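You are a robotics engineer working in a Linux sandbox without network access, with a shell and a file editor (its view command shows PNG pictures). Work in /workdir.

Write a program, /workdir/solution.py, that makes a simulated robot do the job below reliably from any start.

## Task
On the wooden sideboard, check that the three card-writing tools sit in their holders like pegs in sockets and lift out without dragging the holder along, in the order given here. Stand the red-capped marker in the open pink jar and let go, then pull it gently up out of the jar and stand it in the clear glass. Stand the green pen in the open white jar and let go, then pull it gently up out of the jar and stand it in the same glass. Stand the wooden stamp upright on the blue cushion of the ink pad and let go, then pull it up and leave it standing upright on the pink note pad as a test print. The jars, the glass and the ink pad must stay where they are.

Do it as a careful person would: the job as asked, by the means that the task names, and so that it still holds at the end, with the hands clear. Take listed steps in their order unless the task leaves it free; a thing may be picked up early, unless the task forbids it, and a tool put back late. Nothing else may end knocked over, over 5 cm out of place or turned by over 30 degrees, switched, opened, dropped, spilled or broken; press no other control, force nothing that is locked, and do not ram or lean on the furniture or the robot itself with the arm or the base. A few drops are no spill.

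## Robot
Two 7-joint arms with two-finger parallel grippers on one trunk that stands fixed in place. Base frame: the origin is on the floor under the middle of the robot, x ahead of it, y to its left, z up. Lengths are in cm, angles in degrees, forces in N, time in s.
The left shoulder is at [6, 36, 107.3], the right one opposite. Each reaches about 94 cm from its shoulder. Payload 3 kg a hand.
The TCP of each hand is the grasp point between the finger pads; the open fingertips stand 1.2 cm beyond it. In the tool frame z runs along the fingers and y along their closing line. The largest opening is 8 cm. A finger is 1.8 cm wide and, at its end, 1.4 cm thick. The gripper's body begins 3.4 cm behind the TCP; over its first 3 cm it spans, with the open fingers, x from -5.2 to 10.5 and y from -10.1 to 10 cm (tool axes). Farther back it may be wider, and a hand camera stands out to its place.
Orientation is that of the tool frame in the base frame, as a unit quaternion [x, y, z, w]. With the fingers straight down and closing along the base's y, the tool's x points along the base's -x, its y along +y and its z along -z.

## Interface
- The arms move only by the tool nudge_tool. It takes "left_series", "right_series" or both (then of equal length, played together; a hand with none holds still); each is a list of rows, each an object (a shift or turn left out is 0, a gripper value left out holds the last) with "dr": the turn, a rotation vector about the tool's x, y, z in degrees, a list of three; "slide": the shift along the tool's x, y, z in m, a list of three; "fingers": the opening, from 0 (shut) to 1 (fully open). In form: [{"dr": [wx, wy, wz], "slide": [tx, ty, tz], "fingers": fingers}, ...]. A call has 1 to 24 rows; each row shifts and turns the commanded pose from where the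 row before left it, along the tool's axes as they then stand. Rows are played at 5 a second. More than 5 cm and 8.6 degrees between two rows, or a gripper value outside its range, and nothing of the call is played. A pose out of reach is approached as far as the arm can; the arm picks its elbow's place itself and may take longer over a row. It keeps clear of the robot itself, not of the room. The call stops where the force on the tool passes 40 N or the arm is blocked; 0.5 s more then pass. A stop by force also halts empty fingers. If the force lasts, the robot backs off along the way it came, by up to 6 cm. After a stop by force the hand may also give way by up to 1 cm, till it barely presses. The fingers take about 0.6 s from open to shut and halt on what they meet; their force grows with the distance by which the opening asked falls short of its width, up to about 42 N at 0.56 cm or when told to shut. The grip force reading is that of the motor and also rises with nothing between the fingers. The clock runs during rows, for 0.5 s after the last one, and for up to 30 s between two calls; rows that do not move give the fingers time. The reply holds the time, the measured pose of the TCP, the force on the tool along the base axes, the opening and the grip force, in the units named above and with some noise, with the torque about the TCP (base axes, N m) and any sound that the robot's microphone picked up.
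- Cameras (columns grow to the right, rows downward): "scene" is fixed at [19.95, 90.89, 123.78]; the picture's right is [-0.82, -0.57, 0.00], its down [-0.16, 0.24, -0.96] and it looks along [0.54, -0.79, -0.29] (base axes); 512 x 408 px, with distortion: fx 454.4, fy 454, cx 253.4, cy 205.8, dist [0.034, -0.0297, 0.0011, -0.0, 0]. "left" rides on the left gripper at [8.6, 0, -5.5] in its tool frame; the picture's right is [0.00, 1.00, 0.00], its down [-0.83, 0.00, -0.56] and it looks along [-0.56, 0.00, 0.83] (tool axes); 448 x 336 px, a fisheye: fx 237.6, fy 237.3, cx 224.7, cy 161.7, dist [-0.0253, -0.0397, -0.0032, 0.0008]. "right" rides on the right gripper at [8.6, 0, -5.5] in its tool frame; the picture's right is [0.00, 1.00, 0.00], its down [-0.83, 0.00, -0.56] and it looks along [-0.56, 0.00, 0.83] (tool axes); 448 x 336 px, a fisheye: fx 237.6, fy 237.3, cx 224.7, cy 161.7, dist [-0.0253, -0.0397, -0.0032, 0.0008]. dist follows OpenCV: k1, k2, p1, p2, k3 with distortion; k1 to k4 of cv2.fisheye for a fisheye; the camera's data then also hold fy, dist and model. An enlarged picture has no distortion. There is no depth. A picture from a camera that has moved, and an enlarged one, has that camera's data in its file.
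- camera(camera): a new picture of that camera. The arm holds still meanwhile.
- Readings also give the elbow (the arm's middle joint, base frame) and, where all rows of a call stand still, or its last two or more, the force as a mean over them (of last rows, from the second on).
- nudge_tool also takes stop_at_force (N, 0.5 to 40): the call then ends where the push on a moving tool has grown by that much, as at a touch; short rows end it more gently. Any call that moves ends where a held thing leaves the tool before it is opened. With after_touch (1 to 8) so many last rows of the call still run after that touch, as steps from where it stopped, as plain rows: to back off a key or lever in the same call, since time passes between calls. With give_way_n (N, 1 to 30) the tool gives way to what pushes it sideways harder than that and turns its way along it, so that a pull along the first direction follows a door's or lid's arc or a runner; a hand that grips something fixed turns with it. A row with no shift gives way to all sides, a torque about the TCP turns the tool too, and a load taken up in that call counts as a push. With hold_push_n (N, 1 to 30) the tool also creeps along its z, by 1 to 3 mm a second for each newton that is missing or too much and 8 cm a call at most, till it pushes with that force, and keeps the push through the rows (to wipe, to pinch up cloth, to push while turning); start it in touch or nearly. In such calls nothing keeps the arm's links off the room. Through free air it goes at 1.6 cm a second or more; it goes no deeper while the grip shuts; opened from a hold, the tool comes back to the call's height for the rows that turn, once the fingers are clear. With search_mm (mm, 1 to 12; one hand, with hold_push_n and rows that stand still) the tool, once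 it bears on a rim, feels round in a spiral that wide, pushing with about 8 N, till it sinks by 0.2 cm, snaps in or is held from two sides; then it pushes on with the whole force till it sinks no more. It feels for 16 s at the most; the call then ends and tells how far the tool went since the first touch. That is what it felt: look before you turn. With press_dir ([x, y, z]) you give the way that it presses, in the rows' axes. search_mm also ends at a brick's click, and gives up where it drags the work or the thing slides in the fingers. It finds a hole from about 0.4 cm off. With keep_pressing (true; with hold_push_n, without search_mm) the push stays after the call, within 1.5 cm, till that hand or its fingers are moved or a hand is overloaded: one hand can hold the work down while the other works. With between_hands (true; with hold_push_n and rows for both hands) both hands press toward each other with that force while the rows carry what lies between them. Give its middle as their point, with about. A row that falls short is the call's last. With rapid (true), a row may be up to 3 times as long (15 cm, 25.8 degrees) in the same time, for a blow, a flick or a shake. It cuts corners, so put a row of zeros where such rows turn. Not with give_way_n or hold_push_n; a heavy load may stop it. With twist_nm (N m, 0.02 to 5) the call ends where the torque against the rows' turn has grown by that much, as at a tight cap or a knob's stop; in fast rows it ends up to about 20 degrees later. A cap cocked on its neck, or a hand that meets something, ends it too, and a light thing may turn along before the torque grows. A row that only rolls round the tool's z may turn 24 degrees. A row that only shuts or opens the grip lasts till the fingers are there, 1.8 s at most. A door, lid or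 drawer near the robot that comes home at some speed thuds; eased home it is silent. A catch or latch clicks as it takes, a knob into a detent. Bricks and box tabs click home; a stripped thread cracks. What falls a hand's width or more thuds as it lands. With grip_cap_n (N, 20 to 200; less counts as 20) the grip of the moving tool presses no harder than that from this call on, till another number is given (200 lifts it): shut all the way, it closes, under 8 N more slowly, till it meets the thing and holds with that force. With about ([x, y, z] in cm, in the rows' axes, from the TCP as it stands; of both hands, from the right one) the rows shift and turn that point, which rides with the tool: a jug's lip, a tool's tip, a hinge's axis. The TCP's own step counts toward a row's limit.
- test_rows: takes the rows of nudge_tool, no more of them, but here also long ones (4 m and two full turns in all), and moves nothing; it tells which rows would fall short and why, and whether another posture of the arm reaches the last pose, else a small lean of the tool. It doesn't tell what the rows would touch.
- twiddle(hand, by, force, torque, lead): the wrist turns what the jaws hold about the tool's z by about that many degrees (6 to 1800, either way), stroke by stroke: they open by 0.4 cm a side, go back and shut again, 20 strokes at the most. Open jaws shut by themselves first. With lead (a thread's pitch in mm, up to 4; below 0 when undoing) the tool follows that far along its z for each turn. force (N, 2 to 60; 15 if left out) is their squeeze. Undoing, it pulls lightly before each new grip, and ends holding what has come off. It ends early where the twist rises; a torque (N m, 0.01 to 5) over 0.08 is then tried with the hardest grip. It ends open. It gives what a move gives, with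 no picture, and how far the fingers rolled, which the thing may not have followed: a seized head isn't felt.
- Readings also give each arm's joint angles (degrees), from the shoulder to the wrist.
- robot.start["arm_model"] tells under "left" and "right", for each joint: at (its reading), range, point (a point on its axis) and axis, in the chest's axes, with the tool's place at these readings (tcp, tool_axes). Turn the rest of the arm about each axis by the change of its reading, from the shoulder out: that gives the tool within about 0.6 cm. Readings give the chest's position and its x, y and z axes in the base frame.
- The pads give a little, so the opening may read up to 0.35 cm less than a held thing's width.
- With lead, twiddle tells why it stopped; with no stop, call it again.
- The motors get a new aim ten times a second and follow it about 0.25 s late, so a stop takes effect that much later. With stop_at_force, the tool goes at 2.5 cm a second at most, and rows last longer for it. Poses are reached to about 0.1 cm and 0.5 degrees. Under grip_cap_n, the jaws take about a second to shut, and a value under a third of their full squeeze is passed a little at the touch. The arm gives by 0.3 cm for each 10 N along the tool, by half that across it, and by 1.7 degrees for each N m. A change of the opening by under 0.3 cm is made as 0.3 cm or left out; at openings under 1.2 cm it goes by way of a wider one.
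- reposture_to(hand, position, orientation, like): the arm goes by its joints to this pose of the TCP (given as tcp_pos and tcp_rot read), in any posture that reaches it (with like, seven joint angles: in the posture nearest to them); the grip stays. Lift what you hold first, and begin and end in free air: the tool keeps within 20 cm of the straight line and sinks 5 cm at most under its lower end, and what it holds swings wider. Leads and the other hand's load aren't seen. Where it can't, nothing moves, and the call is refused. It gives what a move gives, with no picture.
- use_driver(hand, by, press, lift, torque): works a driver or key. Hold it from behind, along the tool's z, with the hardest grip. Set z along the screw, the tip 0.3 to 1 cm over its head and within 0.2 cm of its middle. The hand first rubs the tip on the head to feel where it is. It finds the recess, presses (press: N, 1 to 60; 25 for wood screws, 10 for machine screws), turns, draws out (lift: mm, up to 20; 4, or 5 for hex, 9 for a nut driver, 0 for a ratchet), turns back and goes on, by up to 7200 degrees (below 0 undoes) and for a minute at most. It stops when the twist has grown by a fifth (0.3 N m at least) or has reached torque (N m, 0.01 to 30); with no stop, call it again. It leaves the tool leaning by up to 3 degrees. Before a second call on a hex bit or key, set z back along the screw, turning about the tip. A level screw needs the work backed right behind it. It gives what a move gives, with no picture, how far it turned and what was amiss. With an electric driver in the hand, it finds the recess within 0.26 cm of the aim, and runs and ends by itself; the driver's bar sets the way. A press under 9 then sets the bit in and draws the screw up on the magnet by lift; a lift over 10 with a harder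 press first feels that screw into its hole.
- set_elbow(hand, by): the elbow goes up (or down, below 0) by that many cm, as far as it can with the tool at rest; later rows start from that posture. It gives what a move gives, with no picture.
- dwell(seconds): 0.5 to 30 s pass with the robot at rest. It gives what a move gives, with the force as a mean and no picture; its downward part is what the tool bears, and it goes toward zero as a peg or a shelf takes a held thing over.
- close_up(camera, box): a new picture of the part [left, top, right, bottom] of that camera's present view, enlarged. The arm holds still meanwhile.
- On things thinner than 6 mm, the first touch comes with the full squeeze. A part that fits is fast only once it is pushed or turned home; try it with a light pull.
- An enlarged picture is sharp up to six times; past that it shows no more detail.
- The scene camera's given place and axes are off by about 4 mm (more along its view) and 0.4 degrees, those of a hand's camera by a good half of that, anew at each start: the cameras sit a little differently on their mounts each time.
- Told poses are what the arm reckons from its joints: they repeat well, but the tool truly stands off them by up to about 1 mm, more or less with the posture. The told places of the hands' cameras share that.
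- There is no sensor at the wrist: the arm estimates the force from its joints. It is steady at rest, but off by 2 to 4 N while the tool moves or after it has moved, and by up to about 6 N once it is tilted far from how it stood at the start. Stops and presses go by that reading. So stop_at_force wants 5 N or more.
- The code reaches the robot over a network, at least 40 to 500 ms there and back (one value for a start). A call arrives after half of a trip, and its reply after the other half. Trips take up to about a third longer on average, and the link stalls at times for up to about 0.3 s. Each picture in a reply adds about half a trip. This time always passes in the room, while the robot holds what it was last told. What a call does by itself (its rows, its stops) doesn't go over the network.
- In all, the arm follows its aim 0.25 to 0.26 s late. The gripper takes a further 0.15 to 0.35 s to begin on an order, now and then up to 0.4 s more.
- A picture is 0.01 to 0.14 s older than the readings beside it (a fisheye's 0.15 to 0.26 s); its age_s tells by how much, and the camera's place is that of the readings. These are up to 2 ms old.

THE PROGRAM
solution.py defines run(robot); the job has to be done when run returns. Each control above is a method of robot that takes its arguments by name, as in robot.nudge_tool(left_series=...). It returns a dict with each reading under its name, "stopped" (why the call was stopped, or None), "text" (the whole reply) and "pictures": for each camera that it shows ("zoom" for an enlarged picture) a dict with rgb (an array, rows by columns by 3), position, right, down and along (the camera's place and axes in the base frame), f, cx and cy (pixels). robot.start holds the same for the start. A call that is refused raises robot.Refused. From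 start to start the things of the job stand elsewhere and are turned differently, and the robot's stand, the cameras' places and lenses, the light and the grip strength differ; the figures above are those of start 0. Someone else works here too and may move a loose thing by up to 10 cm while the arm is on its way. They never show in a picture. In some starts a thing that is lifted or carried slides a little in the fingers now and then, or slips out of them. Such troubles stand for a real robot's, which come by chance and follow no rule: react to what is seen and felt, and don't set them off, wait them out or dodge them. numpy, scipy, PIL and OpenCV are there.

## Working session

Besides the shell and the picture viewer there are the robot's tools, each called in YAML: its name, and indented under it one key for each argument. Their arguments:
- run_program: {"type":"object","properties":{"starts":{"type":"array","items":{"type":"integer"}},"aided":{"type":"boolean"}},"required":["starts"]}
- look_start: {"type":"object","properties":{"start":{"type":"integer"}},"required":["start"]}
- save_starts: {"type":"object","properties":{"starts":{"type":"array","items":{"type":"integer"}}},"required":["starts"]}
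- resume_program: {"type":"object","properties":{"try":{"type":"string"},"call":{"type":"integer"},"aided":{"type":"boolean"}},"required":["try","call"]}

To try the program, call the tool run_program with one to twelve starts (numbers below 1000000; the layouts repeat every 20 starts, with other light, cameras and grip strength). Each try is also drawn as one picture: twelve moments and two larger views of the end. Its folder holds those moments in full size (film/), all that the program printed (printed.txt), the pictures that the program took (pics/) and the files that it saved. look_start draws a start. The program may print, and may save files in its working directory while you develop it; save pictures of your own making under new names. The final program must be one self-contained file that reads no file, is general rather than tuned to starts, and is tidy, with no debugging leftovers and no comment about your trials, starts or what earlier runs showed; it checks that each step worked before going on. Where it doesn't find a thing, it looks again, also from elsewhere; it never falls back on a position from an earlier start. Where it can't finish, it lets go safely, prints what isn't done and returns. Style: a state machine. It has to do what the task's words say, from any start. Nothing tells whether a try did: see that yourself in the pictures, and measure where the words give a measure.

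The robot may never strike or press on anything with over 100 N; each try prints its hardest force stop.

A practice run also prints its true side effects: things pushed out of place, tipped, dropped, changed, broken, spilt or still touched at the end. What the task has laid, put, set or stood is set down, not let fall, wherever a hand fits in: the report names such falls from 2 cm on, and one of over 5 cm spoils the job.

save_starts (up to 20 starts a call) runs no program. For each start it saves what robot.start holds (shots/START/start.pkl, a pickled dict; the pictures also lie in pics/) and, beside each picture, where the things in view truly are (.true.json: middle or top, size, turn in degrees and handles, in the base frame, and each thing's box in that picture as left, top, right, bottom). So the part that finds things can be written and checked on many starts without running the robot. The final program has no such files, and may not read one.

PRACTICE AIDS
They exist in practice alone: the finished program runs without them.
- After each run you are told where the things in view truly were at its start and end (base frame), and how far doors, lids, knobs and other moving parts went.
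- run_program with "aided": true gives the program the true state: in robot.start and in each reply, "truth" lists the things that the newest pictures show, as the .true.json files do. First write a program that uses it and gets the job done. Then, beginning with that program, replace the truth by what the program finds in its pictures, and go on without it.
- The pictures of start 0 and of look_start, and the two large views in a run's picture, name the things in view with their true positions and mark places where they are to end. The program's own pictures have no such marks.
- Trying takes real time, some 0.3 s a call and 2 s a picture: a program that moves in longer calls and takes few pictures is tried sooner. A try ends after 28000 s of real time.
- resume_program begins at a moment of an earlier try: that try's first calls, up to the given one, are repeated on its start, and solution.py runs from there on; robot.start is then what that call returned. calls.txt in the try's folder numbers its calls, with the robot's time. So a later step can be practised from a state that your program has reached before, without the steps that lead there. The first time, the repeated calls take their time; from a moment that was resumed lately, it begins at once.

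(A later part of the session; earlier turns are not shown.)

```bash
cd /workdir && cat src/3_arm.py src/4_vision.py
```

```text
# ---------------------------------------------------------------------------------- the arms

PAD = 0.3            # the middle of the finger pads, beyond the TCP
FINGERTIPS = np.array([[x, y, 1.2] for x in (-0.9, 0.9) for y in (-1, 1)])
PALM = np.array(
    [[x, y, -4.3, 0.9] for x in (-1.0, 1.0) for y in np.linspace(-9.2, 9.2, 13)]
    + [[0, y, z, r] for z, r in ((-6.4, 2.5), (-8.6, 2.9)) for y in np.linspace(-7.6, 7.6, 7)]
    + [[-4.3, y, z, 1.1] for y in (-1.6, 0, 1.6) for z in (-5.2, -7.6)]
    + [[9.3, 0, -6.6, 2.1], [6.8, 0, -7.9, 1.0], [4.8, 0, -8.9, 1.0]]
    + [[0, 0, -13, 4.8], [0, 6.3, -12.7, 3.2], [0, -7, -11.5, 2.5], [0, 0, -18, 4.8], [0, 0, -23, 4.8]])
HAND_ROUGHLY = np.array([[0, 0, -5, 11.5], [0, 0, -19, 8], [0, 0, 5, 8]])
CAMERA = pose([8.6, 0, -5.5], rotation(Y * -34.2))


def hand_balls(opening):
    """Balls (x, y, z, radius) that fill out the hand, in the tool frame."""
    finger = np.array([[x, y, z, 0.55] for x in (-0.35, 0.35) for y in (0.55, 0.9) for z in (0.65, -0.3)]
                      + [[0, 1.4, -1.4, 0.9], [0, 1.8, -2.6, 1.0]]) + [0, opening / 2, 0, 0]
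    return np.vstack([finger, finger * [1, -1, 1, 1], PALM])


def carry_balls(poses, balls):
    centres = carry(poses, balls[:, :3])
    return np.concatenate([centres, np.broadcast_to(balls[:, 3:], centres.shape[:-1] + (1,))], -1)


class Arm:
    """The kinematics of one arm, for stacks of joint angles."""

    def __init__(self, name, start):
        model = start["arm_model"][name]
        chest, axes = np.array(start["chest position"]), np.array(start["chest axes"])
        self.name = name
        self.at = np.array(model["at"])
        self.low, self.high = np.array(model["range"]).T
        self.axes = unit(np.array(model["axis"]) @ axes)
        self.points = chest + np.array(model["point"]) @ axes
        tool_axes = Rotation.from_matrix((np.array(model["tool_axes"]) @ axes).T).as_matrix()
        self.tool = pose(chest + np.array(model["tcp"]) @ axes, tool_axes)
        self.shoulder = self.points[0]
        self.crosses = np.cross(np.eye(3), self.axes[:, None])

    def chain(self, joints):
        """The tool poses, and the joints' points and axes."""
        angles = np.radians(joints - self.at)[..., None, None]
        turned, shift = np.eye(3), np.zeros(joints.shape[:-1] + (3,))
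        points, axes = [], []
        for i, k in enumerate(self.crosses):
            a = angles[..., i, :, :]
            points.append(turned @ self.points[i] + shift)
            turned = turned @ (np.eye(3) + np.sin(a) * k + (1 - np.cos(a)) * (k @ k))
            axes.append(turned @ self.axes[i])
            shift = points[-1] - turned @ self.points[i]
        return pose(shift, turned) @ self.tool, np.stack(points, -2), np.stack(axes, -2)

    def balls(self, joints):
        """Balls that fill out the arm from the upper arm to the wrist."""
        _, points, axes = self.chain(joints)
        shoulder, upper, elbow, wrist, hub = (points[..., i, :] for i in (1, 2, 3, 4, 6))
        back = axes[..., 4, :] * np.sign(self.axes[4] @ (self.points[3] - self.points[4]))
        side = axes[..., 5, :]
        parts = [((shoulder + upper) / 2, 7), (upper, 6.5), (elbow + 4 * side, 6.5), (elbow - 4 * side, 6.5)]
        parts += [(wrist + d * back, 5.6) for d in (22, 29, 36)]
        parts += [(wrist + d * back + s * side, r) for d, s, r in
                  ((0, 0, 5.2), (0, 4, 5), (0, 8, 5), (7, 7.5, 4), (14, 6, 4.2))]
        return np.stack([np.concatenate([c, np.full(c.shape[:-1] + (1,), r)], -1) for c, r in parts], -2)

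    def follow(self, goals, joints, rounds=12, relax=0.0):
        """The joint angles for the goals, from near the given ones, and which goals are met.

        With relax the spare freedom is used to come to an easy, elbow-up posture.
        """
        easy = np.array([0, 0, 1, 0, 1, 0, 0])
        for left in range(rounds, -1, -1):
            tool, points, axes = self.chain(joints)
            swing = rotation_vector(goals[:, :3, :3] @ tool[:, :3, :3].swapaxes(1, 2))
            error = np.hstack([(origin(goals) - origin(tool)) / 25, np.radians(swing)])
            if left == 0:
                return joints, (norm(error[:, :3]) < 0.1 / 25) & (norm(swing) < 0.5)
            jacobian = np.concatenate([np.cross(axes, origin(tool)[:, None] - points) / 25, axes], -1)
            strain = ramp(joints, self.high - 35, self.high) - ramp(-joints, -self.low - 35, -self.low)
            drift = -(relax if left > 4 else 0) * (easy * np.radians(joints) * 0.4 + strain)
            error *= np.minimum(1, 0.6 / (norm(error)[:, None] + 1e-9))
            error -= np.einsum("nji,nj->ni", jacobian, drift)
            square = jacobian.swapaxes(1, 2) @ jacobian + 0.002 * np.eye(6)
            step = (jacobian @ np.linalg.solve(square, error[..., None]))[..., 0] + drift
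            joints = np.clip(joints + np.degrees(step), self.low + 3, self.high - 3)

    def solve(self, goals):
        """Easy joint angles for the goals, and which goals are met."""
        wrist = origin(goals) - 21 * axis_of(goals) - self.shoulder
        stretch = ramp(norm(wrist), 40, 80)
        joints = np.zeros((len(goals), 7))
        joints[:, 0] = np.degrees(np.arctan2(wrist[:, 1], wrist[:, 0])) * np.sign(self.axes[0, 2])
        joints[:, 1], joints[:, 3], joints[:, 5] = 60 * stretch - 5, 140 - 85 * stretch, 45
        tool, _, axes = self.chain(joints)
        wanted = rotation(np.degrees(np.cross(axis_of(goals), axis_of(tool)))) @ goals[:, :3, :3]
        roll = (rotation_vector(wanted @ tool[:, :3, :3].swapaxes(1, 2)) * axes[:, 6]).sum(1)
        middle = (self.low[6] + self.high[6]) / 2
        joints[:, 6] = np.clip((roll - middle + 180) % 360 + middle - 180, self.low[6], self.high[6])
        return self.follow(goals, joints, rounds=22, relax=0.3)

    def slack(self, joints):
        """How far the postures are from the joints' limits and from a stretched elbow."""
        room = np.minimum(joints - self.low, self.high - joints).min(-1)
        return np.minimum(room, joints[..., 3] - 24)


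# ------------------------------------------------------------------------------------ vision

RANDOM = np.random.default_rng(0)


class View:
    """A picture, its camera, and how strongly each pixel shows each of the COLOURS.

    Colours are judged against the wood around them, which cancels the light and the colour cast.
    """

    def __init__(self, picture, robot_balls):
        self.picture = picture
        self.eye = np.array(picture["position"], float)
        self.axes = np.array([picture["right"], picture["down"], picture["along"]], float)
        self.rgb = np.asarray(picture["rgb"], np.float32)
        self.rows, self.columns = self.rgb.shape[:2]
        self.logs = np.log(cv2.GaussianBlur(self.rgb, (0, 0), 0.7) + 4)
        self.clear = self.unblocked(robot_balls)
        self.maps = None

    def project(self, points):
        local = (points - self.eye) @ self.axes.T
        x, y, z = local[..., 0], local[..., 1], local[..., 2]
        k, radius = self.picture.get("dist"), np.hypot(x, y) + 1e-9
        if self.picture.get("model") == "fisheye":
            t = np.arctan2(radius, z)
            scale = t * np.polyval([k[3], k[2], k[1], k[0], 1], t * t) / radius
            x, y, ahead = x * scale, y * scale, t < 1.03
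        else:
            ahead = z > 0.6 * radius
            x, y = x / np.maximum(z, 1e-3), y / np.maximum(z, 1e-3)
            if k is not None:
                r2 = x * x + y * y
                scale = np.polyval([k[4], k[1], k[0], 1], r2)
                x, y = (x * scale + 2 * k[2] * x * y + k[3] * (r2 + 2 * x * x),
                        y * scale + 2 * k[3] * x * y + k[2] * (r2 + 2 * y * y))
        f = self.picture["f"]
        pixels = np.stack([self.picture["cx"] + f * x, self.picture["cy"] + self.picture.get("fy", f) * y], -1)
        return np.where(ahead[..., None], pixels, -1e4).astype(np.float32)

    def unblocked(self, balls):
        """1 where the robot itself doesn't hide the view."""
        mask = np.ones((self.rows, self.columns), np.float32)
        distances = norm(balls[:, :3] - self.eye)
        for pixel, radius, distance in zip(self.project(balls[:, :3]), balls[:, 3], distances):
            if distance > radius + 4.5 and pixel[0] > -1e4:
                size = self.picture["f"] * (radius * 1.1 + 0.4) / np.sqrt(distance ** 2 - radius ** 2)
                cv2.circle(mask, (int(pixel[0]), int(pixel[1])), int(size), 0, -1)
        return mask

    @staticmethod
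    def pick(image, pixels):
        flat = pixels.reshape(-1, 2)
        block = np.resize(flat, (len(flat) // 1024 + 1, 1024, 2))
        values = cv2.remap(image, block, None, cv2.INTER_LINEAR)
        return values.reshape(-1, *image.shape[2:])[:len(flat)].reshape(pixels.shape[:-1] + image.shape[2:])

    def sees(self, pixels):
        return self.pick(self.clear, pixels) > 0.99

    def shows(self, colour, pixels):
        """How strongly the pixels show the colours with these indices."""
        return self.pick(self.maps, pixels + np.multiply.outer(colour, [0, self.rows]).astype(np.float32))

    @staticmethod
    def tones(logs):
        """Lightness, redness and yellowness."""
        return logs.mean(-1), logs[..., 0] - logs[..., 1], logs[..., 1] - logs[..., 2]

    def classify(self, table_spots):
        pixels = self.project(table_spots)
        wood = self.pick(self.logs, pixels[self.sees(pixels)]) if self.sees(pixels).sum() > 30 \
            else self.logs.reshape(-1, 3)
        _, red, yellow = self.tones(wood)
        likely = (red > 0.13) & (red < 0.5) & (yellow > 0.02) & (yellow < 0.4)
        wood = np.median(wood[likely] if likely.sum() > 15 else wood, 0)
        small = cv2.resize(self.logs - wood, None, fx=0.25, fy=0.25, interpolation=cv2.INTER_AREA)
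        light, red, yellow = self.tones(small)
        bare = ((np.abs(light) < 0.35) & (np.abs(red) < 0.07) & (np.abs(yellow) < 0.07)).astype(np.float32)
        local = cv2.GaussianBlur(small * bare[..., None], (0, 0), 9)
        local /= cv2.GaussianBlur(bare, (0, 0), 9)[..., None] + 0.02
        light, red, yellow = self.tones(self.logs - wood - cv2.resize(local, (self.columns, self.rows)))
        neutral = ramp(-red, 0.05, 0.14) * ramp(red, -0.5, -0.38) * ramp(-yellow, -0.08, 0) * ramp(yellow, -0.4, -0.28)
        burnt = ramp(self.rgb[..., 0], 225, 245)
        maps = {
            "red": ramp(red, 0.12, 0.38),
            "white": np.maximum(neutral, burnt * ramp(-yellow, -0.05, 0.03)) * ramp(light, 0.05, 0.45),
            "green": ramp(-red - 0.7 * np.maximum(yellow, 0), 0.08, 0.22) * ramp(yellow, -0.04, 0.08),
            "dark": neutral * ramp(-light, -0.45, -0.15),
            "blue": ramp(-red, 0.15, 0.3) * ramp(-yellow, 0.22, 0.36),
            "pink": np.maximum(ramp(-yellow, 0.06, 0.15) * ramp(red, -0.22, -0.12), burnt) * ramp(light, 0.2, 0.5),
            "wood": ramp(yellow, 0.05, 0.14) * ramp(red, -0.2, -0.1) * ramp(light, -0.5, -0.15),
            "grey": neutral * ramp(light, -0.5, -0.1),
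            "any": 0 * light,
        }
        self.maps = np.vstack([maps[colour] for colour in COLOURS]).astype(np.float32)
        return self

    def match(self, outline, poses, spread):
        """For each pose and outline sample: its colour contrast, its edge strength, and if it is seen."""
        point, normal = outline[:, :3], outline[:, 3:6]
        side, face, far, low, depth = (outline[:, i, None] for i in range(6, 11))
        colour = outline[:, 11]
        eye = carry(inverse(poses), self.eye[None])
        facing = unit(eye * [1, 1, 0])
        across = np.cross(Z, facing)
        front = np.sign(((eye - point) * normal).sum(-1, keepdims=True))
        point = point + side * across + (face - front * far) * facing - front * low * Z
        normal = normal + np.sign(side) * across
        inner = self.project(carry(poses, point - np.minimum(spread, depth) * normal))
        outer = self.project(carry(poses, point + spread * normal))
        contrast = self.shows(colour, inner) - self.shows(colour, outer)
        step = norm(self.pick(self.logs, inner) - self.pick(self.logs, outer))
        return contrast, step / (step + 0.3), self.sees(inner) & self.sees(outer)


def agreement(views, outline, poses, spread):
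    """How well the outline at each pose agrees with the views: in colour, in edges, and how much is seen."""
    coloured = outline[:, 11] != COLOURS.index("any")
    contrast, edges, seen = (np.array(part) for part in zip(*(v.match(outline, poses, spread) for v in views)))
    weight = seen * coloured
    colour = (contrast * weight).sum((0, 2)) / np.maximum(weight.sum((0, 2)), 0.6 * coloured.sum())
    edges = (edges * seen).sum((0, 2)) / np.maximum(seen.sum((0, 2)), 0.6 * len(outline))
    return colour, edges, seen.sum((0, 2)) / len(outline)


def fit(views, outline, guess, about, freedom, finest=0.12, penalty=None):
    """The pose near the guess that agrees best with the views, by the cross-entropy method.

    freedom holds the likely shifts along and turns about the axes of the frame about.
    """
    freedom = np.asarray(freedom, float)
    mean, scatter = np.zeros(6), np.eye(6)

    def moved(steps):
        steps = steps * freedom
        return about @ pose(steps[..., :3], rotation(steps[..., 3:])) @ inverse(about) @ guess

    for spread in np.geomspace(max(finest, min(1.0, 0.7 * freedom[:3].max())), finest, 11).tolist() + [finest] * 3:
        steps = mean + RANDOM.standard_normal((240, 6)) @ scatter.T
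        poses = moved(steps)
        colour, edges, _ = agreement(views, outline, poses, spread)
        score = colour + 0.7 * edges - 0.004 * (steps ** 2 * (freedom > 0)).sum(1)
        best = steps[np.argsort((penalty(poses) if penalty else 0) - score)[:24]]
        spreadness = 0.7 * np.cov(best.T) + 0.3 * scatter @ scatter.T
        mean, scatter = best.mean(0), np.linalg.cholesky(spreadness + 1e-6 * np.eye(6))
    return moved(mean)


def candidates(views, model, board, count, resting=None):
    """The likeliest poses of a thing on the sideboard, best first, each with its score."""
    resting = model.resting if resting is None else resting
    colour, point = COLOURS.index(model.key[0]), carry(resting, model.key[1][None])[0]
    spots = board.spots(0.6, beyond=15)
    pixels = [view.project(spots + Z * point[2]) for view in views]
    seen = np.array([view.sees(p) for view, p in zip(views, pixels)])
    shown = np.array([view.shows(colour, p) for view, p in zip(views, pixels)])
    hint = (shown * seen).sum(0) / np.maximum(seen.sum(0), 1)
    spots = spots[np.argsort(-hint)[:min(2500, max(1, (hint > 0.25).sum()))]]
    turns = turn(Z, np.arange(0, model.symmetry or 1, 12)) @ pose(-point * [1, 1, 0]) @ resting
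    poses = (pose(spots)[:, None] @ turns).reshape(-1, 4, 4)
    sparse = model.outline[::3]
    scores = np.concatenate([sum(w * part for w, part in zip((1, 0.3), agreement(views, sparse, block, 0.7)))
                             for block in np.array_split(poses, 1 + len(poses) // 4000)])
    found = []
    while len(found) < count and scores.max() > 0.05:
        guess = poses[scores.argmax()]
        best = fit(views, model.outline, guess, pose(origin(guess)), [0.7, 0.7, 0, 0, 0, 8 * bool(model.symmetry)], 0.4)
        contrast, edges, _ = agreement(views, model.outline, best[None], 0.6)
        found.append((float(contrast[0] + 0.3 * edges[0]), best))
        scores[norm(origin(poses) - origin(guess)) < 4.5] = 0
    return sorted(found, key=lambda pair: -pair[0])


def find_sideboard(views):
    """Finds the back edge of the top, where its wood gives way to the dark panelling."""
    def drop(points, outward, spread):
        total, count = 0, 0
        for view in views:
            inner, outer = (view.project(points + d * outward) for d in (-spread, spread))
            seen = view.sees(inner) & view.sees(outer)
            inside, outside = view.pick(view.logs, inner), view.pick(view.logs, outer)
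            _, red, yellow = view.tones(inside)
            wooden = ramp(red, 0.1, 0.18) * ramp(yellow, 0, 0.06)
            total = total + (seen * wooden * np.clip(inside[..., 0] - outside[..., 0], -0.4, 0.4)).sum(-1)
            count = count + seen.sum(-1)
        return total, count

    def best_line(bearings, distances, spread):
        bearings, distances = grid(bearings, distances)
        normal, along = compass(bearings)[:, None], compass(bearings + 90)[:, None]
        points = normal * distances[:, None, None] + along * np.arange(-120, 120, 4.0)[:, None] + Z * Sideboard.HEIGHT
        total, count = drop(points, normal, spread)
        best = np.argmax(total / (count + 30))
        return bearings[best], distances[best]

    bearing, distance = best_line(np.arange(-70, 71, 1.5), np.arange(65, 125, 1.0), 1.2)
    bearing, distance = best_line(bearing + np.arange(-2, 2.1, 0.25), distance + np.arange(-2, 2.1, 0.25), 0.4)
    return Sideboard(turn(Z, bearing) @ pose([distance, 0, Sideboard.HEIGHT]))
```

```bash
cd /workdir && cat src/5_planning.py
```

```text
# ---------------------------------------------------------------------------------- planning

STICKS = ("marker", "pen")
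CUPS = ("pink jar", "white jar", "glass")
TIGHTEST = 0.35      # the least room that a plan may leave
ARM_MARGIN = 1.5     # more room for the arm's links, since it picks its elbow's place itself
SKIM = 0.1           # the fingertips' height over the top when they take something flat
STAND_OFF = 8.0      # from where the open hand comes in, and how far it backs off
OVER_RIM = 2.5       # how high a foot is held over a holder before it goes in
PLAY = 1.6           # between a tool and each open finger
GRIP_HEIGHTS = {"marker": (4.5, 3.3, 5.5, 2.0, 0.5), "pen": (4.5, 3.3, 5.2, 2.0, 0.5), "stamp": (6.0,)}
GRIP_ANGLES = (-90, -75, -60, -45, -30, 0, 25, 45, 52, 60, 70, 80, 90)
ROLLS = np.arange(0, 360, 15)


def opening_for(name):
    return 2 * (MODELS[name].radius + PLAY)


@dataclass
class World:
    """Where everything is believed to be."""
    board: Sideboard
    poses: dict = field(default_factory=dict)
    inside: dict = field(default_factory=dict)      # the holder that each tool stands in or on

    def without(self, name):
        return World(self.board, {n: p for n, p in self.poses.items() if n != name})

    def gap(self, balls, skip=(), top=True):
        """The least distance of each set of balls from the wall, the sideboard and the things."""
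        centres, radii = balls[..., :3], balls[..., 3]
        x, _, z = np.moveaxis(self.board.local(centres), -1, 0)
        gaps = self.board.WALL - x - radii
        if top:
            gaps = np.minimum(gaps, z - radii)
        for name, where in self.poses.items():
            if name not in skip:
                near = norm(centres - origin(where)) - radii < 18
                distance = MODELS[name].distance(carry(inverse(where), centres[near])) - radii[near]
                gaps[near] = np.minimum(gaps[near], distance)
        return gaps.min(-1)

    def hand_gap(self, tools, opening, skip=()):
        """As gap, for the hand. Its fingers may come down to the top."""
        balls = carry_balls(tools, hand_balls(opening))
        fingers = balls.shape[-2] - len(PALM)
        return np.minimum(self.gap(balls[..., :fingers, :], skip, top=False), self.gap(balls[..., fingers:, :], skip))

    def sunk(self, tools, opening):
        """How far the poses have to rise for the fingertips to clear the top."""
        lowest = carry(tools, FINGERTIPS * [1, opening / 2 + 1.4, 1])[..., 2].min(-1)
        return np.maximum(self.board.height + SKIM - lowest, 0)


def eased(arm, tools, height):
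    """The poses moved away from a shoulder that they are too near to, as they rise by this height."""
    outward = (origin(tools) - arm.shoulder) * [1, 1, 0]
    return shifted(tools, unit(outward) * ramp(-norm(outward), -44, -30)[..., None] * max(height - 2.5, 0))


def backed_off(arm, tools, distance):
    return eased(arm, shifted(tools, distance * unit(0.7 * Z - axis_of(tools))), distance)


def rate(arm, world, tracks, gaps, opening):
    """The cost of each track of tool poses, and the joint angles along it. Its first pose is the crucial one."""
    costs, joints = np.full(len(tracks), np.inf), np.zeros(tracks.shape[:2] + (7,))
    wrists = origin(tracks) - 21 * axis_of(tracks)
    live = np.flatnonzero((gaps > TIGHTEST) & (norm(wrists - arm.shoulder).max(1) < 81))
    for k in range(tracks.shape[1]):
        if len(live):
            gaps[live] = np.minimum(gaps[live], world.hand_gap(tracks[live, k], opening))
            live = live[gaps[live] > TIGHTEST]
    for k in range(tracks.shape[1]):
        if len(live):
            goals = tracks[live, k]
            joints[live, k], met = arm.follow(goals, joints[live, 0], 8) if k else arm.solve(goals)
            gaps[live] = np.minimum(gaps[live], world.gap(arm.balls(joints[live, k])) - ARM_MARGIN)
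            live = live[met & (gaps[live] > TIGHTEST)]
    sweep = np.abs(joints[live] - joints[live, :1]).max((1, 2))
    costs[live] = (3 * ramp(-gaps[live], -2.5, 0) ** 2 + 2 * ramp(-arm.slack(joints[live]).min(1), -25, 0) ** 2
                   + 2 * ramp(sweep, 25, 70))
    return costs, joints


def foot_of(name, where):
    """The lower end of a tool's axis."""
    model = MODELS[name]
    return origin(where) + model.bottom * axis_of(where) * np.where(axis_of(where)[..., 2:] < 0, -1, 1)


def standing(name, foot, toward):
    """The pose of a stick with this foot whose axis runs through the other point."""
    direction = unit(toward - foot)
    return aimed(foot - MODELS[name].bottom * direction, direction)


def ways_out(world, name, where, holder):
    """The rigid motions that take a tool from where it is into free air.

    A stick in a cup is first swung about its foot to the middle of the mouth, so that it comes out freely.
    """
    if holder not in CUPS:
        return pose(np.outer([1.5, 5, 9], Z))
    mouth = origin(world.poses[holder]) + Z * MODELS[holder].top
    foot = foot_of(name, where)
    old, new = unit(origin(where) - foot), unit(mouth - foot)
    swing = pose(foot + 0.3 * Z, rotation(np.degrees(np.cross(old, new)))) @ pose(-foot)
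    return pose(np.array([0 * Z, (mouth - foot) * 0.6, mouth - foot + OVER_RIM * Z])) @ swing


@dataclass
class Pick:
    arm: Arm
    cost: float
    opening: float
    flipped: bool           # a stick is to stand on its z end
    track: np.ndarray       # the hand at the grip, at the stand-off, nearly there, and on its way out
    joints: np.ndarray
    grip: np.ndarray        # the hand in the frame of the tool as that is to stand


def picks(arm, world, name, aside=0.0, askew=0.0, play=PLAY):
    """The ways for this arm to take the tool.

    Where a lying stick is hemmed in, the hand may come down aside of it or askew: the fingers draw it in line.
    """
    where, holder = world.poses[name], world.inside.get(name)
    slope = axis_of(where)[2]
    lying = abs(slope) < 0.1
    flips = [False] if name not in STICKS else [False, True] if abs(slope) < 0.4 else [slope < 0]
    heights = GRIP_HEIGHTS[name] if lying else GRIP_HEIGHTS[name][:2]
    flip, height, angle, roll = grid(flips, heights, GRIP_ANGLES, ROLLS[::6] if lying else ROLLS)
    upright = where @ turn(Y, 180 * flip)
    pinch = origin(upright) + height[:, None] * axis_of(upright)
    upright = pose(pinch + aside * np.cross(Z, axis_of(where))) @ turn(Z, askew) @ pose(-pinch) @ upright
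    opening = min(8.0, 2 * (MODELS[name].radius + abs(aside) + play))
    tools = upright @ turn(Z, roll) @ pose(np.outer(height, Z)) @ turn(Y, 180 - angle) @ pose(-PAD * Z)
    rise = world.sunk(tools, opening)
    tools = shifted(tools, np.outer(rise, Z))
    way_out = [way @ tools if holder in CUPS else eased(arm, way @ tools, way[2, 3])
               for way in ways_out(world, name, where, holder)]
    tracks = np.stack([tools, backed_off(arm, tools, STAND_OFF), backed_off(arm, tools, 2.5)] + way_out, 1)
    others = world.without(name)
    gaps = World(world.board, {name: where}).gap(carry_balls(tools, PALM), top=False) + 1
    if aside or askew:
        gaps = np.minimum(gaps, 3 * others.gap(carry_balls(upright, MODELS[name].balls()), top=False))
        gaps[world.board.inset(origin(upright)) < 2] = 0
    costs, joints = rate(arm, others, tracks, np.where(rise < 0.95, gaps, 0), opening)
    costs += 0.5 * np.abs(heights[0] - height) + 1.5 * ramp(np.abs(tools[:, 2, 1]), 0.1, 0.8)
    costs += 0.3 * np.abs(angle) / 90 + 0.8 * ramp(np.abs(angle), 60, 90) + 0.3 * rise
    costs += 0.3 * (flip != (name == "pen")) + 0.6 * abs(aside) + abs(askew) / 14 + (PLAY - play)
    grips = inverse(upright) @ tools
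    order = [i for i in np.argsort(-costs) if np.isfinite(costs[i])]
    if name in STICKS:      # a round thing needs only the best roll of each grip
        order = {(flip[i], height[i], angle[i]): i for i in order}.values()
    return [Pick(arm, costs[i], opening, bool(flip[i]), tracks[i], joints[i], grips[i]) for i in order]


@dataclass
class Seats:
    """Poses in which a tool could be let go, the poses to come down from, and their costs."""
    holder: str
    poses: np.ndarray
    hovers: np.ndarray
    costs: np.ndarray


def cup_seats(world, arms, name, holder):
    """Seats for a stick in a cup: leaning a little, clear of a stick that is there already."""
    cup, base = MODELS[holder], origin(world.poses[holder])
    floor_room, mouth_room = cup.bore - MODELS[name].radius, cup.mouth - MODELS[name].radius
    guests = [n for n, h in world.inside.items() if h == holder and n != name]
    bearings = np.arange(0, 360, 30)
    if guests:
        low, high = grid(bearings, bearings)
        feet, mouths = 0.72 * floor_room * compass(low), 0.55 * mouth_room * compass(high)
    else:
        feet, mouths = -0.55 * floor_room * compass(bearings), 0.2 * mouth_room * compass(bearings)
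    feet, mouths = base + feet + Z * cup.floor, base + mouths + Z * cup.top
    poses = standing(name, feet, mouths)
    hovers = shifted(poses, mouths + OVER_RIM * Z - feet)
    if guests:
        path = np.stack([shifted(poses, f * (origin(hovers) - origin(poses))) for f in (0, 0.3, 0.6)], 1)
        only = World(world.board, {n: world.poses[n] for n in guests})
        costs = -3 * only.gap(carry_balls(path, MODELS[name].balls()), top=False).min(1)
        best = np.argsort(costs)[:12]
        poses, hovers, costs = poses[best], hovers[best], costs[best] - costs.min()
    else:
        rests = standing(name, base - floor_room * compass(bearings) + Z * cup.floor,
                         base + mouth_room * compass(bearings) + Z * cup.top)
        tops = origin(rests) + 5 * axis_of(rests)
        reach = np.min([norm(tops - arm.shoulder) for arm in arms], 0)
        room = world.gap(np.hstack([tops - 4 * Z, np.zeros((len(tops), 1))])[:, None], (name, holder), top=False)
        costs = 2 * ramp(-room, -10, -2) + (holder != "glass") * 5 * ramp(reach, 82, 96)
    rolls = turn(Z, ROLLS)
    return Seats(holder, (poses[:, None] @ rolls).reshape(-1, 4, 4), (hovers[:, None] @ rolls).reshape(-1, 4, 4),
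                 np.repeat(costs, len(ROLLS)))


def pad_seats(world, holder):
    """Seats for the stamp on a pad, with its whole foot on the cushion or the paper."""
    half_turns = np.arange(0, 360, 180 if holder == "ink pad" else 90)
    along, yaw, half = grid((-0.8, 0, 0.8) if holder == "ink pad" else (0,), (-14, -7, 0, 7, 14), half_turns)
    poses = world.poses[holder] @ pose(np.outer(along, X) + Z * MODELS[holder].floor) @ turn(Z, yaw + half)
    return Seats(holder, poses, shifted(poses, 3.5 * Z), (yaw / 11) ** 2 + np.abs(along))


def spare_seats(world, arms, name, goal):
    """Seats on the bare top from which a tool can be taken anew, in a better way, to the goal."""
    spots = world.board.spots(3.0)
    shoulder = min((arm.shoulder for arm in arms), key=lambda s: norm(s - origin(world.poses[goal])))
    room = world.gap(np.hstack([spots, np.zeros((len(spots), 1))])[:, None], (name,), top=False)
    room = np.minimum(room, world.board.inset(spots) + 1)
    costs = 4 * ramp(-room, -15, -5) + np.abs(norm(spots - shoulder) - 64) / 15
    best = [i for i in np.argsort(costs) if room[i] > 5][:12]
    index, swing = grid(np.array(best, int), np.arange(0, 360, 20))

    def bearing(v):
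        return np.degrees(np.arctan2(v[..., 1], v[..., 0]))

    yaw = bearing(spots[index] - shoulder)
    if name not in STICKS:
        yaw += bearing(world.poses[goal][:3, 0]) - bearing(origin(world.poses[goal]) - shoulder)
    poses = pose(spots[index]) @ turn(Z, yaw + swing) @ MODELS[name].resting
    costs = costs[index] + 2 * np.abs(np.sin(np.radians(swing)))
    return Seats(None, poses, shifted(poses, 7 * Z), costs)


@dataclass
class Place:
    cost: float
    seat: np.ndarray        # the thing when it is let go
    hover: np.ndarray       # the thing before it comes down
    joints: np.ndarray      # the arm at that time


def best_place(arm, world, name, grip, seats):
    """The best way to bring the tool, held with this grip, into one of the seats; None if there is none."""
    poses, hovers, costs = seats.poses, seats.hovers, seats.costs
    if seats.holder is None and name in STICKS:      # roll it so that the fingers close level
        roll = turn(Z, -np.degrees(np.arctan2(-grip[0, 1], grip[1, 1])) + np.array([0, 180]))[:, None]
        poses, hovers, costs = (poses @ roll).reshape(-1, 4, 4), (hovers @ roll).reshape(-1, 4, 4), np.tile(costs, 2)
    if not len(poses):
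        return None
    rise = world.sunk(poses @ grip, opening_for(name))
    poses = shifted(poses, np.outer(rise, Z))
    things = np.stack([poses, hovers, shifted(poses, (origin(hovers) - origin(poses)) / 2)], 1)
    tools = things @ grip
    tracks = np.concatenate([tools, np.stack([backed_off(arm, tools[:, 0], d) for d in (3, STAND_OFF)], 1)], 1)
    others = world.without(name)
    skip = [seats.holder] + [n for n, h in world.inside.items() if h == seats.holder and h]
    gaps = others.gap(carry_balls(things, MODELS[name].balls()), skip, top=False).min(1)
    rated, joints = rate(arm, others, tracks, np.where(rise < 0.8, gaps, 0), opening_for(name))
    lean = unit(axis_of(poses) * [1, 1, 0])
    onto_palm = ramp(-(lean * axis_of(tools[:, 0])).sum(1), 0, 0.7) * (seats.holder in CUPS)
    costs = costs + rated + rise + 0.5 * onto_palm
    best = costs.argmin()
    return Place(costs[best], poses[best], hovers[best], joints[best, 1]) if np.isfinite(costs[best]) else None


def best_pick(arms, world, name, seats, extra_cost):
    """The pick that is cheapest together with the placing that it allows, and that cost."""
    best, least, placings = None, np.inf, {}
    manners = [[(0, 0, PLAY)]]
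    if name in STICKS and abs(axis_of(world.poses[name])[2]) < 0.1:
        manners.append(list(itertools.product((-2, -1, 0, 1, 2), (-24, -12, 0, 12, 24), (0.9,))))
    for manner in manners:
        if least < 3:
            break
        options = [pick for arm in arms for way in manner for pick in picks(arm, world, name, *way)]
        for pick in sorted(options, key=lambda pick: pick.cost + extra_cost(pick))[:250]:
            cost = pick.cost + extra_cost(pick)
            if cost + seats.costs.min(initial=np.inf) + 0.15 >= least:
                break
            key = pick.arm.name, (pick.grip.round(1) + 0.0).tobytes()
            if key not in placings:
                placings[key] = best_place(pick.arm, world, name, pick.grip, seats)
            if placings[key] and cost + placings[key].cost < least:
                best, least = pick, cost + placings[key].cost
    return best, least


def body_balls(arm, joints, opening, load):
    hand = hand_balls(opening) if load is None else np.vstack([hand_balls(opening), load])
    return np.concatenate([arm.balls(joints), carry_balls(arm.chain(joints)[0], hand)], -2)


def room_for(arm, world, joints, opening, load, rival):
    """The room that the postures leave to the world and to the balls of the other arm."""
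    balls = body_balls(arm, joints, opening, load)
    coarse = np.concatenate([balls[..., :12:2, :], carry_balls(arm.chain(joints)[0], HAND_ROUGHLY)], -2)
    between = norm(coarse[..., :, None, :3] - rival[:, :3]) - coarse[..., 3:] - rival[:, 3]
    return np.minimum(world.gap(balls), between.min((-1, -2)))


def route(arm, world, start, end, opening, load, rival):
    """Postures from start to end, with free straight ways between them; None if there are none."""
    fractions = np.linspace(0, 1, 26)[:, None]
    bump = np.minimum(1, 5 * np.minimum(fractions, 1 - fractions))
    ends = room_for(arm, world, np.array([start, end]), opening, load, rival)
    wanted = np.minimum(np.minimum(ends[0] + 12 * fractions[:, 0], ends[1] + 12 * (1 - fractions[:, 0])), 4)
    for count, scatter in ((1, 0), (60, 7), (200, 16)):
        detours = RANDOM.normal(0, scatter, (count, 1, 7)) * [1, 1, 0.7, 1.3, 1, 1.3, 1]
        detours[..., 1] -= scatter * 1.3
        paths = np.clip(start + fractions * (end - start) + bump * detours, arm.low + 1, arm.high - 1)
        room = room_for(arm, world, paths, opening, load, rival)
        costs = 3 * np.maximum(wanted - room, 0).max(1) + norm(detours[:, 0]) / 40
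        if load is not None:
            tools = origin(arm.chain(paths)[0])
            inset = world.board.inset(tools)
            costs += 0.15 * np.maximum(np.minimum(inset[0, [0, -1]].min(), 6) - inset, 0).max(1)
        costs[room.min(1) < min(ends.min() - 0.3, 1.0)] = np.inf
        best = costs.argmin()
        if costs[best] < (0.6, 2.0, np.inf)[(scatter > 0) + (scatter > 10)]:
            return list(paths[best, [5, 20]]) * (scatter > 0) + [end]
    return None


def viewpoints(arm, world, target, skip, joints, load, rival, slant, earlier):
    """Postures from which the arm's camera looks at the target point, best first, with their costs.

    slant is the preferred angle of the view from the vertical; earlier holds places of the camera to keep away from.
    """
    sideways = (0,) if load is None else (-24, 24)
    bearing, zenith, distance, pitch, yaw = grid(np.arange(0, 360, 20), (15, 30, 45, 58), (24, 31), (0, 18), sideways)
    sight = turn(Z, bearing) @ turn(Y, 180 - zenith)
    eyes = target - distance[:, None] * axis_of(sight)
    tools = pose(eyes) @ sight @ turn(Y, -pitch) @ turn(X, yaw) @ inverse(CAMERA)
    line = eyes[:, None] + np.linspace(0.3, 1, 12)[:, None] * (target - eyes)[:, None]
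    hidden = world.gap(np.concatenate([line, np.zeros(line.shape[:2] + (1,))], -1), skip, top=False)
    postures, met = arm.solve(tools)
    room = room_for(arm, world, postures, 8.0, load, rival)
    costs = (np.abs(zenith - slant) / 20 + (distance - 24) / 14 + pitch / 60 + 2 * ramp(-hidden, -3, 0)
             + norm(postures - joints) / 150 + ramp(-arm.slack(postures), -20, 0) + ramp(-room, -6, -2))
    for eye in earlier:
        costs += 5 * ramp(unit(eyes - target) @ unit(eye - target), np.cos(np.radians(60)), np.cos(np.radians(15)))
    order = [i for i in np.argsort(costs) if met[i] and room[i] > 2]
    return [(costs[i], postures[i]) for i in order[:4]]
```

```bash
cd /workdir && cat src/6_rig.py dev/exp1.py dev/lib.py dev/truth.py
```

```text
# --------------------------------------------------------------------------------- the robot

class Setback(Exception):
    """A move didn't go as planned."""


class Rig:
    """Moves the arms and takes pictures, and keeps the latest readings."""

    def __init__(self, robot):
        self.robot = robot
        self.readings = dict(robot.start)
        self.arms = [Arm(name, robot.start) for name in ("left", "right")]

    def call(self, control, **arguments):
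        try:
            reply = getattr(self.robot, control)(**arguments)
        except self.robot.Refused as refusal:
            raise Setback(f"{control} was refused: {refusal}") from refusal
        self.readings.update(reply)
        return reply

    def tool(self, arm):
        turned = Rotation.from_quat(self.readings[f"{arm.name}_tcp_rot"]).as_matrix()
        return pose(self.readings[f"{arm.name}_tcp_pos"], turned)

    def joints(self, arm):
        return np.array(self.readings[f"{arm.name}_joint angles"], float)

    def opening(self, arm):
        return self.readings[f"{arm.name}_grip_width"]

    def other(self, arm):
        return self.arms[arm is self.arms[0]]

    def balls(self, arm):
        return np.vstack([arm.balls(self.joints(arm)), carry_balls(self.tool(arm), hand_balls(self.opening(arm)))])

    def rival(self, arm):
        """Balls that roughly fill out the other arm."""
        other = self.other(arm)
        return np.vstack([other.balls(self.joints(other)), carry_balls(self.tool(other), HAND_ROUGHLY)])

    def view(self, picture):
        return View(picture, np.vstack([self.balls(arm) for arm in self.arms]))

    def photo(self, camera):
        return self.view(self.call("camera", camera=camera)["pictures"][camera])

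    def close_up(self, camera, wide, centre, radius):
        """An enlarged picture of the ball with this centre and radius, or the wide one if it lies off its edge."""
        column, row = wide.project(centre)
        half = wide.picture["f"] * radius / norm(centre - wide.eye)
        box = np.clip([column - half, row - half, column + half, row + half], 0, [wide.columns, wide.rows] * 2)
        if min(box[2:] - box[:2]) < max(half, 12):
            return wide
        return self.view(self.call("close_up", camera=camera, box=[int(b) for b in box])["pictures"]["zoom"])

    def glide(self, arm, goals, pace=1.5, guard=None):
        """Moves the hand along straight lines, by pace in each row. Returns why it stopped short, or None."""
        poses = [self.tool(arm)]
        for goal in goals:
            distance, angle = apart(poses[-1], goal)
            count = int(np.ceil(max(distance / pace, angle / min(6, 4 * pace), 0.5)))
            poses += list(blend(poses[-1], goal, np.arange(1, count + 1) / count))
        steps = inverse(np.array(poses[:-1])) @ np.array(poses[1:])
        rows = [{"slide": (origin(step) / 100).tolist(), "dr": rotation_vector(step[:3, :3]).tolist()} for step in steps]
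        for first in range(0, len(rows), 24):
            options = {f"{arm.name}_series": rows[first:first + 24], **({"stop_at_force": guard} if guard else {})}
            stopped = self.call("nudge_tool", **options)["stopped"]
            if stopped:
                return stopped
        return None

    def reach(self, arm, goals, pace=1.5, guard=None):
        """As glide, but the hand has to arrive."""
        stopped = self.glide(arm, goals, pace, guard)
        if not stopped and apart(self.tool(arm), goals[-1])[0] > 0.2:
            stopped = self.glide(arm, goals[-1:], pace, guard)
        distance, angle = apart(self.tool(arm), goals[-1])
        if stopped or distance > 0.5 or angle > 2.5:
            raise Setback(f"the {arm.name} hand ended {distance:.1f} cm and {angle:.0f} degrees short ({stopped})")

    def swing(self, arm, postures):
        """Moves the arm by its joints through the postures."""
        for goal in postures:
            start = self.joints(arm)
            count = int(np.ceil((np.abs(goal - start) / [50, 40, 50, 50, 60, 60, 110]).max()))
            for joints in np.linspace(start, goal, count + 1)[1:]:
                tool = arm.chain(joints)[0]
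                stopped = self.call("reposture_to", hand=arm.name, position=origin(tool).tolist(), like=joints.tolist(),
                                    orientation=Rotation.from_matrix(tool[:3, :3]).as_quat().tolist())["stopped"]
                if stopped:
                    raise Setback(f"the {arm.name} arm was stopped on its way ({stopped})")

    def set_fingers(self, arm, opening, rows=4):
        self.call("nudge_tool", **{f"{arm.name}_series": [{"fingers": min(1.0, opening / 8)}] * rows})

    def wait(self, seconds):
        self.call("dwell", seconds=seconds)



NAMES={'marker pen':'marker','pen':'pen','empty salts jar':'pink jar','empty lotion jar':'white jar','water glass':'glass','rubber stamp':'stamp','sticky notes':'note pad','ink pad':'ink pad'}
def run(robot):
    import pickle
    rig=Rig(robot); st=robot.start; T={}
    for t in st['truth']:
        if t['name'] in NAMES and (t['name']!='ink pad' or 'top' in t): T[NAMES[t['name']]]=t
    b=find_sideboard([rig.view(p) for p in st['pictures'].values()])
    def tp(n,t):
        c=np.array(t.get('centre',t.get('top')),float); c[2]=82
        return pose(c)@turn(Z,t['yaw'])@MODELS[n].resting
    w=World(b,{n:tp(n,T[n]) for n in MODELS})
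    arm=rig.arms[0]; pics=[]
    def tr(n,tag):
        r=rig.readings
        t=[t for t in r['truth'] if NAMES.get(t['name'])==n]
        print(tag,r['clock'],r['left_tcp_pos'],'w',r['left_grip_width'],r['left_gripper_force'],'F',r['left_wrist_force'],[{k:v for k,v in x.items() if k not in('name','size')} for x in t])
    def snap(tag):
        v=rig.photo('left'); pics.append((tag,v.picture,dict(rig.readings)))
    def goto(q,load):
        path=route(arm,w.without(name) if load is not None else w,rig.joints(arm),q,rig.opening(arm),load,rig.rival(arm))
        rig.swing(arm,path); print('  swing',len(path),'dq',(rig.joints(arm)-q).round(1),'fk err',np.round(apart(arm.chain(rig.joints(arm))[0],rig.tool(arm)),2))
    o=rig.arms[1]; q=rig.joints(o); q[0]-=60; rig.swing(o,[q])
    global GRIP_ANGLES
    for name,holder,ang in (('marker','pink jar',52),('pen','white jar',45)):
        GRIP_ANGLES=(ang,)
        seats=cup_seats(w,[arm],name,holder); p,c=best_pick([arm],w,name,seats,lambda p:0)
        print(name,c,p.flipped,p.joints.round())
        rig.set_fingers(arm,p.opening); goto(p.joints[1],None); snap('standoff')
        rig.reach(arm,[p.track[1],p.track[2],shifted(p.track[0],0.6*Z)]); tr(name,'above'); print((rig.joints(arm)-p.joints[0]).round(1))
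        print(rig.glide(arm,[shifted(p.track[0],-0.5*Z)],0.1,5)); tr(name,'touch'); print('  planned',origin(p.track[0]).round(2), rig.readings['text'][:200])
        rig.wait(0.5); tr(name,'dwell')
        rig.reach(arm,[p.track[0]],0.3); tr(name,'at')
        rig.set_fingers(arm,0,6); snap('closed'); tr(name,'closed')
        rig.reach(arm,list(p.track[3:]),1.0); snap('lifted'); tr(name,'lifted')
        pl=best_place(arm,w,name,p.grip,seats)
        goto(pl.joints,carry_balls(inverse(p.grip),MODELS[name].balls()))
        rig.reach(arm,[pl.hover@p.grip]); snap('hover'); tr(name,'hover'); print('  expected',origin(pl.hover).round(1),axis_of(pl.hover).round(2))
        sv=rig.photo('scene'); rig.close_up('scene',sv,origin(pl.hover),25)
        print(rig.glide(arm,[shifted(pl.seat,1.0*axis_of(pl.seat))@p.grip],0.4,6)); tr(name,'in')
        print(rig.glide(arm,[shifted(pl.seat,-1.0*axis_of(pl.seat))@p.grip],0.1,5)); tr(name,'floor'); print('  planned',origin(pl.seat@p.grip).round(2))
        rig.reach(arm,[shifted(rig.tool(arm),0.2*Z)],0.3); tr(name,'eased')
        rig.set_fingers(arm,opening_for(name),8); snap('open'); tr(name,'open')
        t=rig.tool(arm); rig.reach(arm,[backed_off(arm,t,3),backed_off(arm,t,8)],0.8); snap('back'); tr(name,'back'); tr(holder,'jar')
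        w.poses[name]=pl.seat; w.inside[name]=holder
        rig.close_up('scene',sv,origin(pl.seat),12)
    pickle.dump(pics,open('pics.pkl','wb'))
import glob,sys,types
sys.path.insert(0,'/workdir/dev')
def source(): return ''.join(open(f).read() for f in sorted(glob.glob('/workdir/src/*.py')))
open('/workdir/dev/sol.py','w').write(source())
from sol import *
import truth, pickle, time
def tool_of(r,h): return pose(r[h+'_tcp_pos'],Rotation.from_quat(r[h+'_tcp_rot']).as_matrix())
def robot_balls(st,r=None):
    r=r or st
    return np.vstack([b for h in ('left','right') for b in (Arm(h,st).balls(np.array(r[h+'_joint angles'])),carry_balls(tool_of(r,h),hand_balls(r[h+'_grip_width'])))])
def true_pose(n,t,H=82.0):
    c=np.array(t.get('centre',t.get('top')),float); c[2]=H
    return pose(c)@turn(Z,t['yaw'])@MODELS[n].resting
def true_world(s):
    st,T=truth.load(s)
    b=find_sideboard([View(p,robot_balls(st)) for p in st['pictures'].values()])
    w=World(b,{n:true_pose(n,T[n]) for n in MODELS})
    y=b.local(np.array([origin(p) for p in w.poses.values()]))[:,1]; b.ends=(y.min()-3,y.max()+3)
    return st,w,[Arm(h,st) for h in ('left','right')]
def describe(g):
    f=g[:3,:3].T@-Z
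    return 's%.1f b%d'%(g[2,3],round(np.degrees(np.arctan2(f[0],f[2]))))
def rest_of(w,n,h,seat):
    cup=MODELS[h]; base=origin(w.poses[h]); d=unit(axis_of(seat)*[1,1,0]); r=MODELS[n].radius
    return standing(n,base-(cup.bore-r)*d+Z*(cup.floor+.2),base+(cup.mouth-r)*d+Z*cup.top)
def plan_all(w,arms):
    out=''
    for n,h in (('marker','pink jar'),('marker','glass'),('pen','white jar'),('pen','glass'),('stamp','ink pad'),('stamp','note pad')):
        for k in range(3):
            t=time.time()
            seats=cup_seats(w,arms,n,h) if h in CUPS else pad_seats(w,h)
            p,c=best_pick(arms,w,n,seats,lambda p:0)
            if p is None or (c>7 and k==0 and w.inside.get(n) is None):
                s2=spare_seats(w,arms,n,h); p2,c2=best_pick(arms,w,n,s2,lambda p:0)
                if p2 is not None:
                    pl=best_place(p2.arm,w,n,p2.grip,s2); w.poses[n]=pl.seat; w.inside.pop(n,None)
                    out+=' |STAGE(%.1f) %s %s %.1f'%(c,p2.arm.name[0],describe(p2.grip),c2); continue
                if p is None: return out+' |FAIL '+n+' '+h
            pl=best_place(p.arm,w,n,p.grip,seats)
            out+=' |%s %s %.1f+%.1f %.0fs'%(p.arm.name[0],describe(p.grip),p.cost,pl.cost,time.time()-t)
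            w.poses[n]=rest_of(w,n,h,pl.seat) if h in CUPS else pl.seat; w.inside[n]=h
            break
        else: return out+' |FAIL '+n+' '+h
    return out
import json,pickle,numpy as np
NAMES={'marker pen':'marker','pen':'pen','empty salts jar':'pink jar','empty lotion jar':'white jar','water glass':'glass','rubber stamp':'stamp','sticky notes':'note pad','ink pad':'ink pad'}
def load(s):
    st=pickle.load(open(f'/workdir/shots/{s}/start.pkl','rb')); T={}
    for c in ('scene','left','right'):
        for t in json.load(open(f'/workdir/shots/{s}/pics/000_{c}.true.json'))['things']:
            if t['name'] in NAMES:
                n=NAMES[t['name']]
                if n=='ink pad' and 'top' not in t: n='pad whole'
                T[n]=t
    return st,T
```

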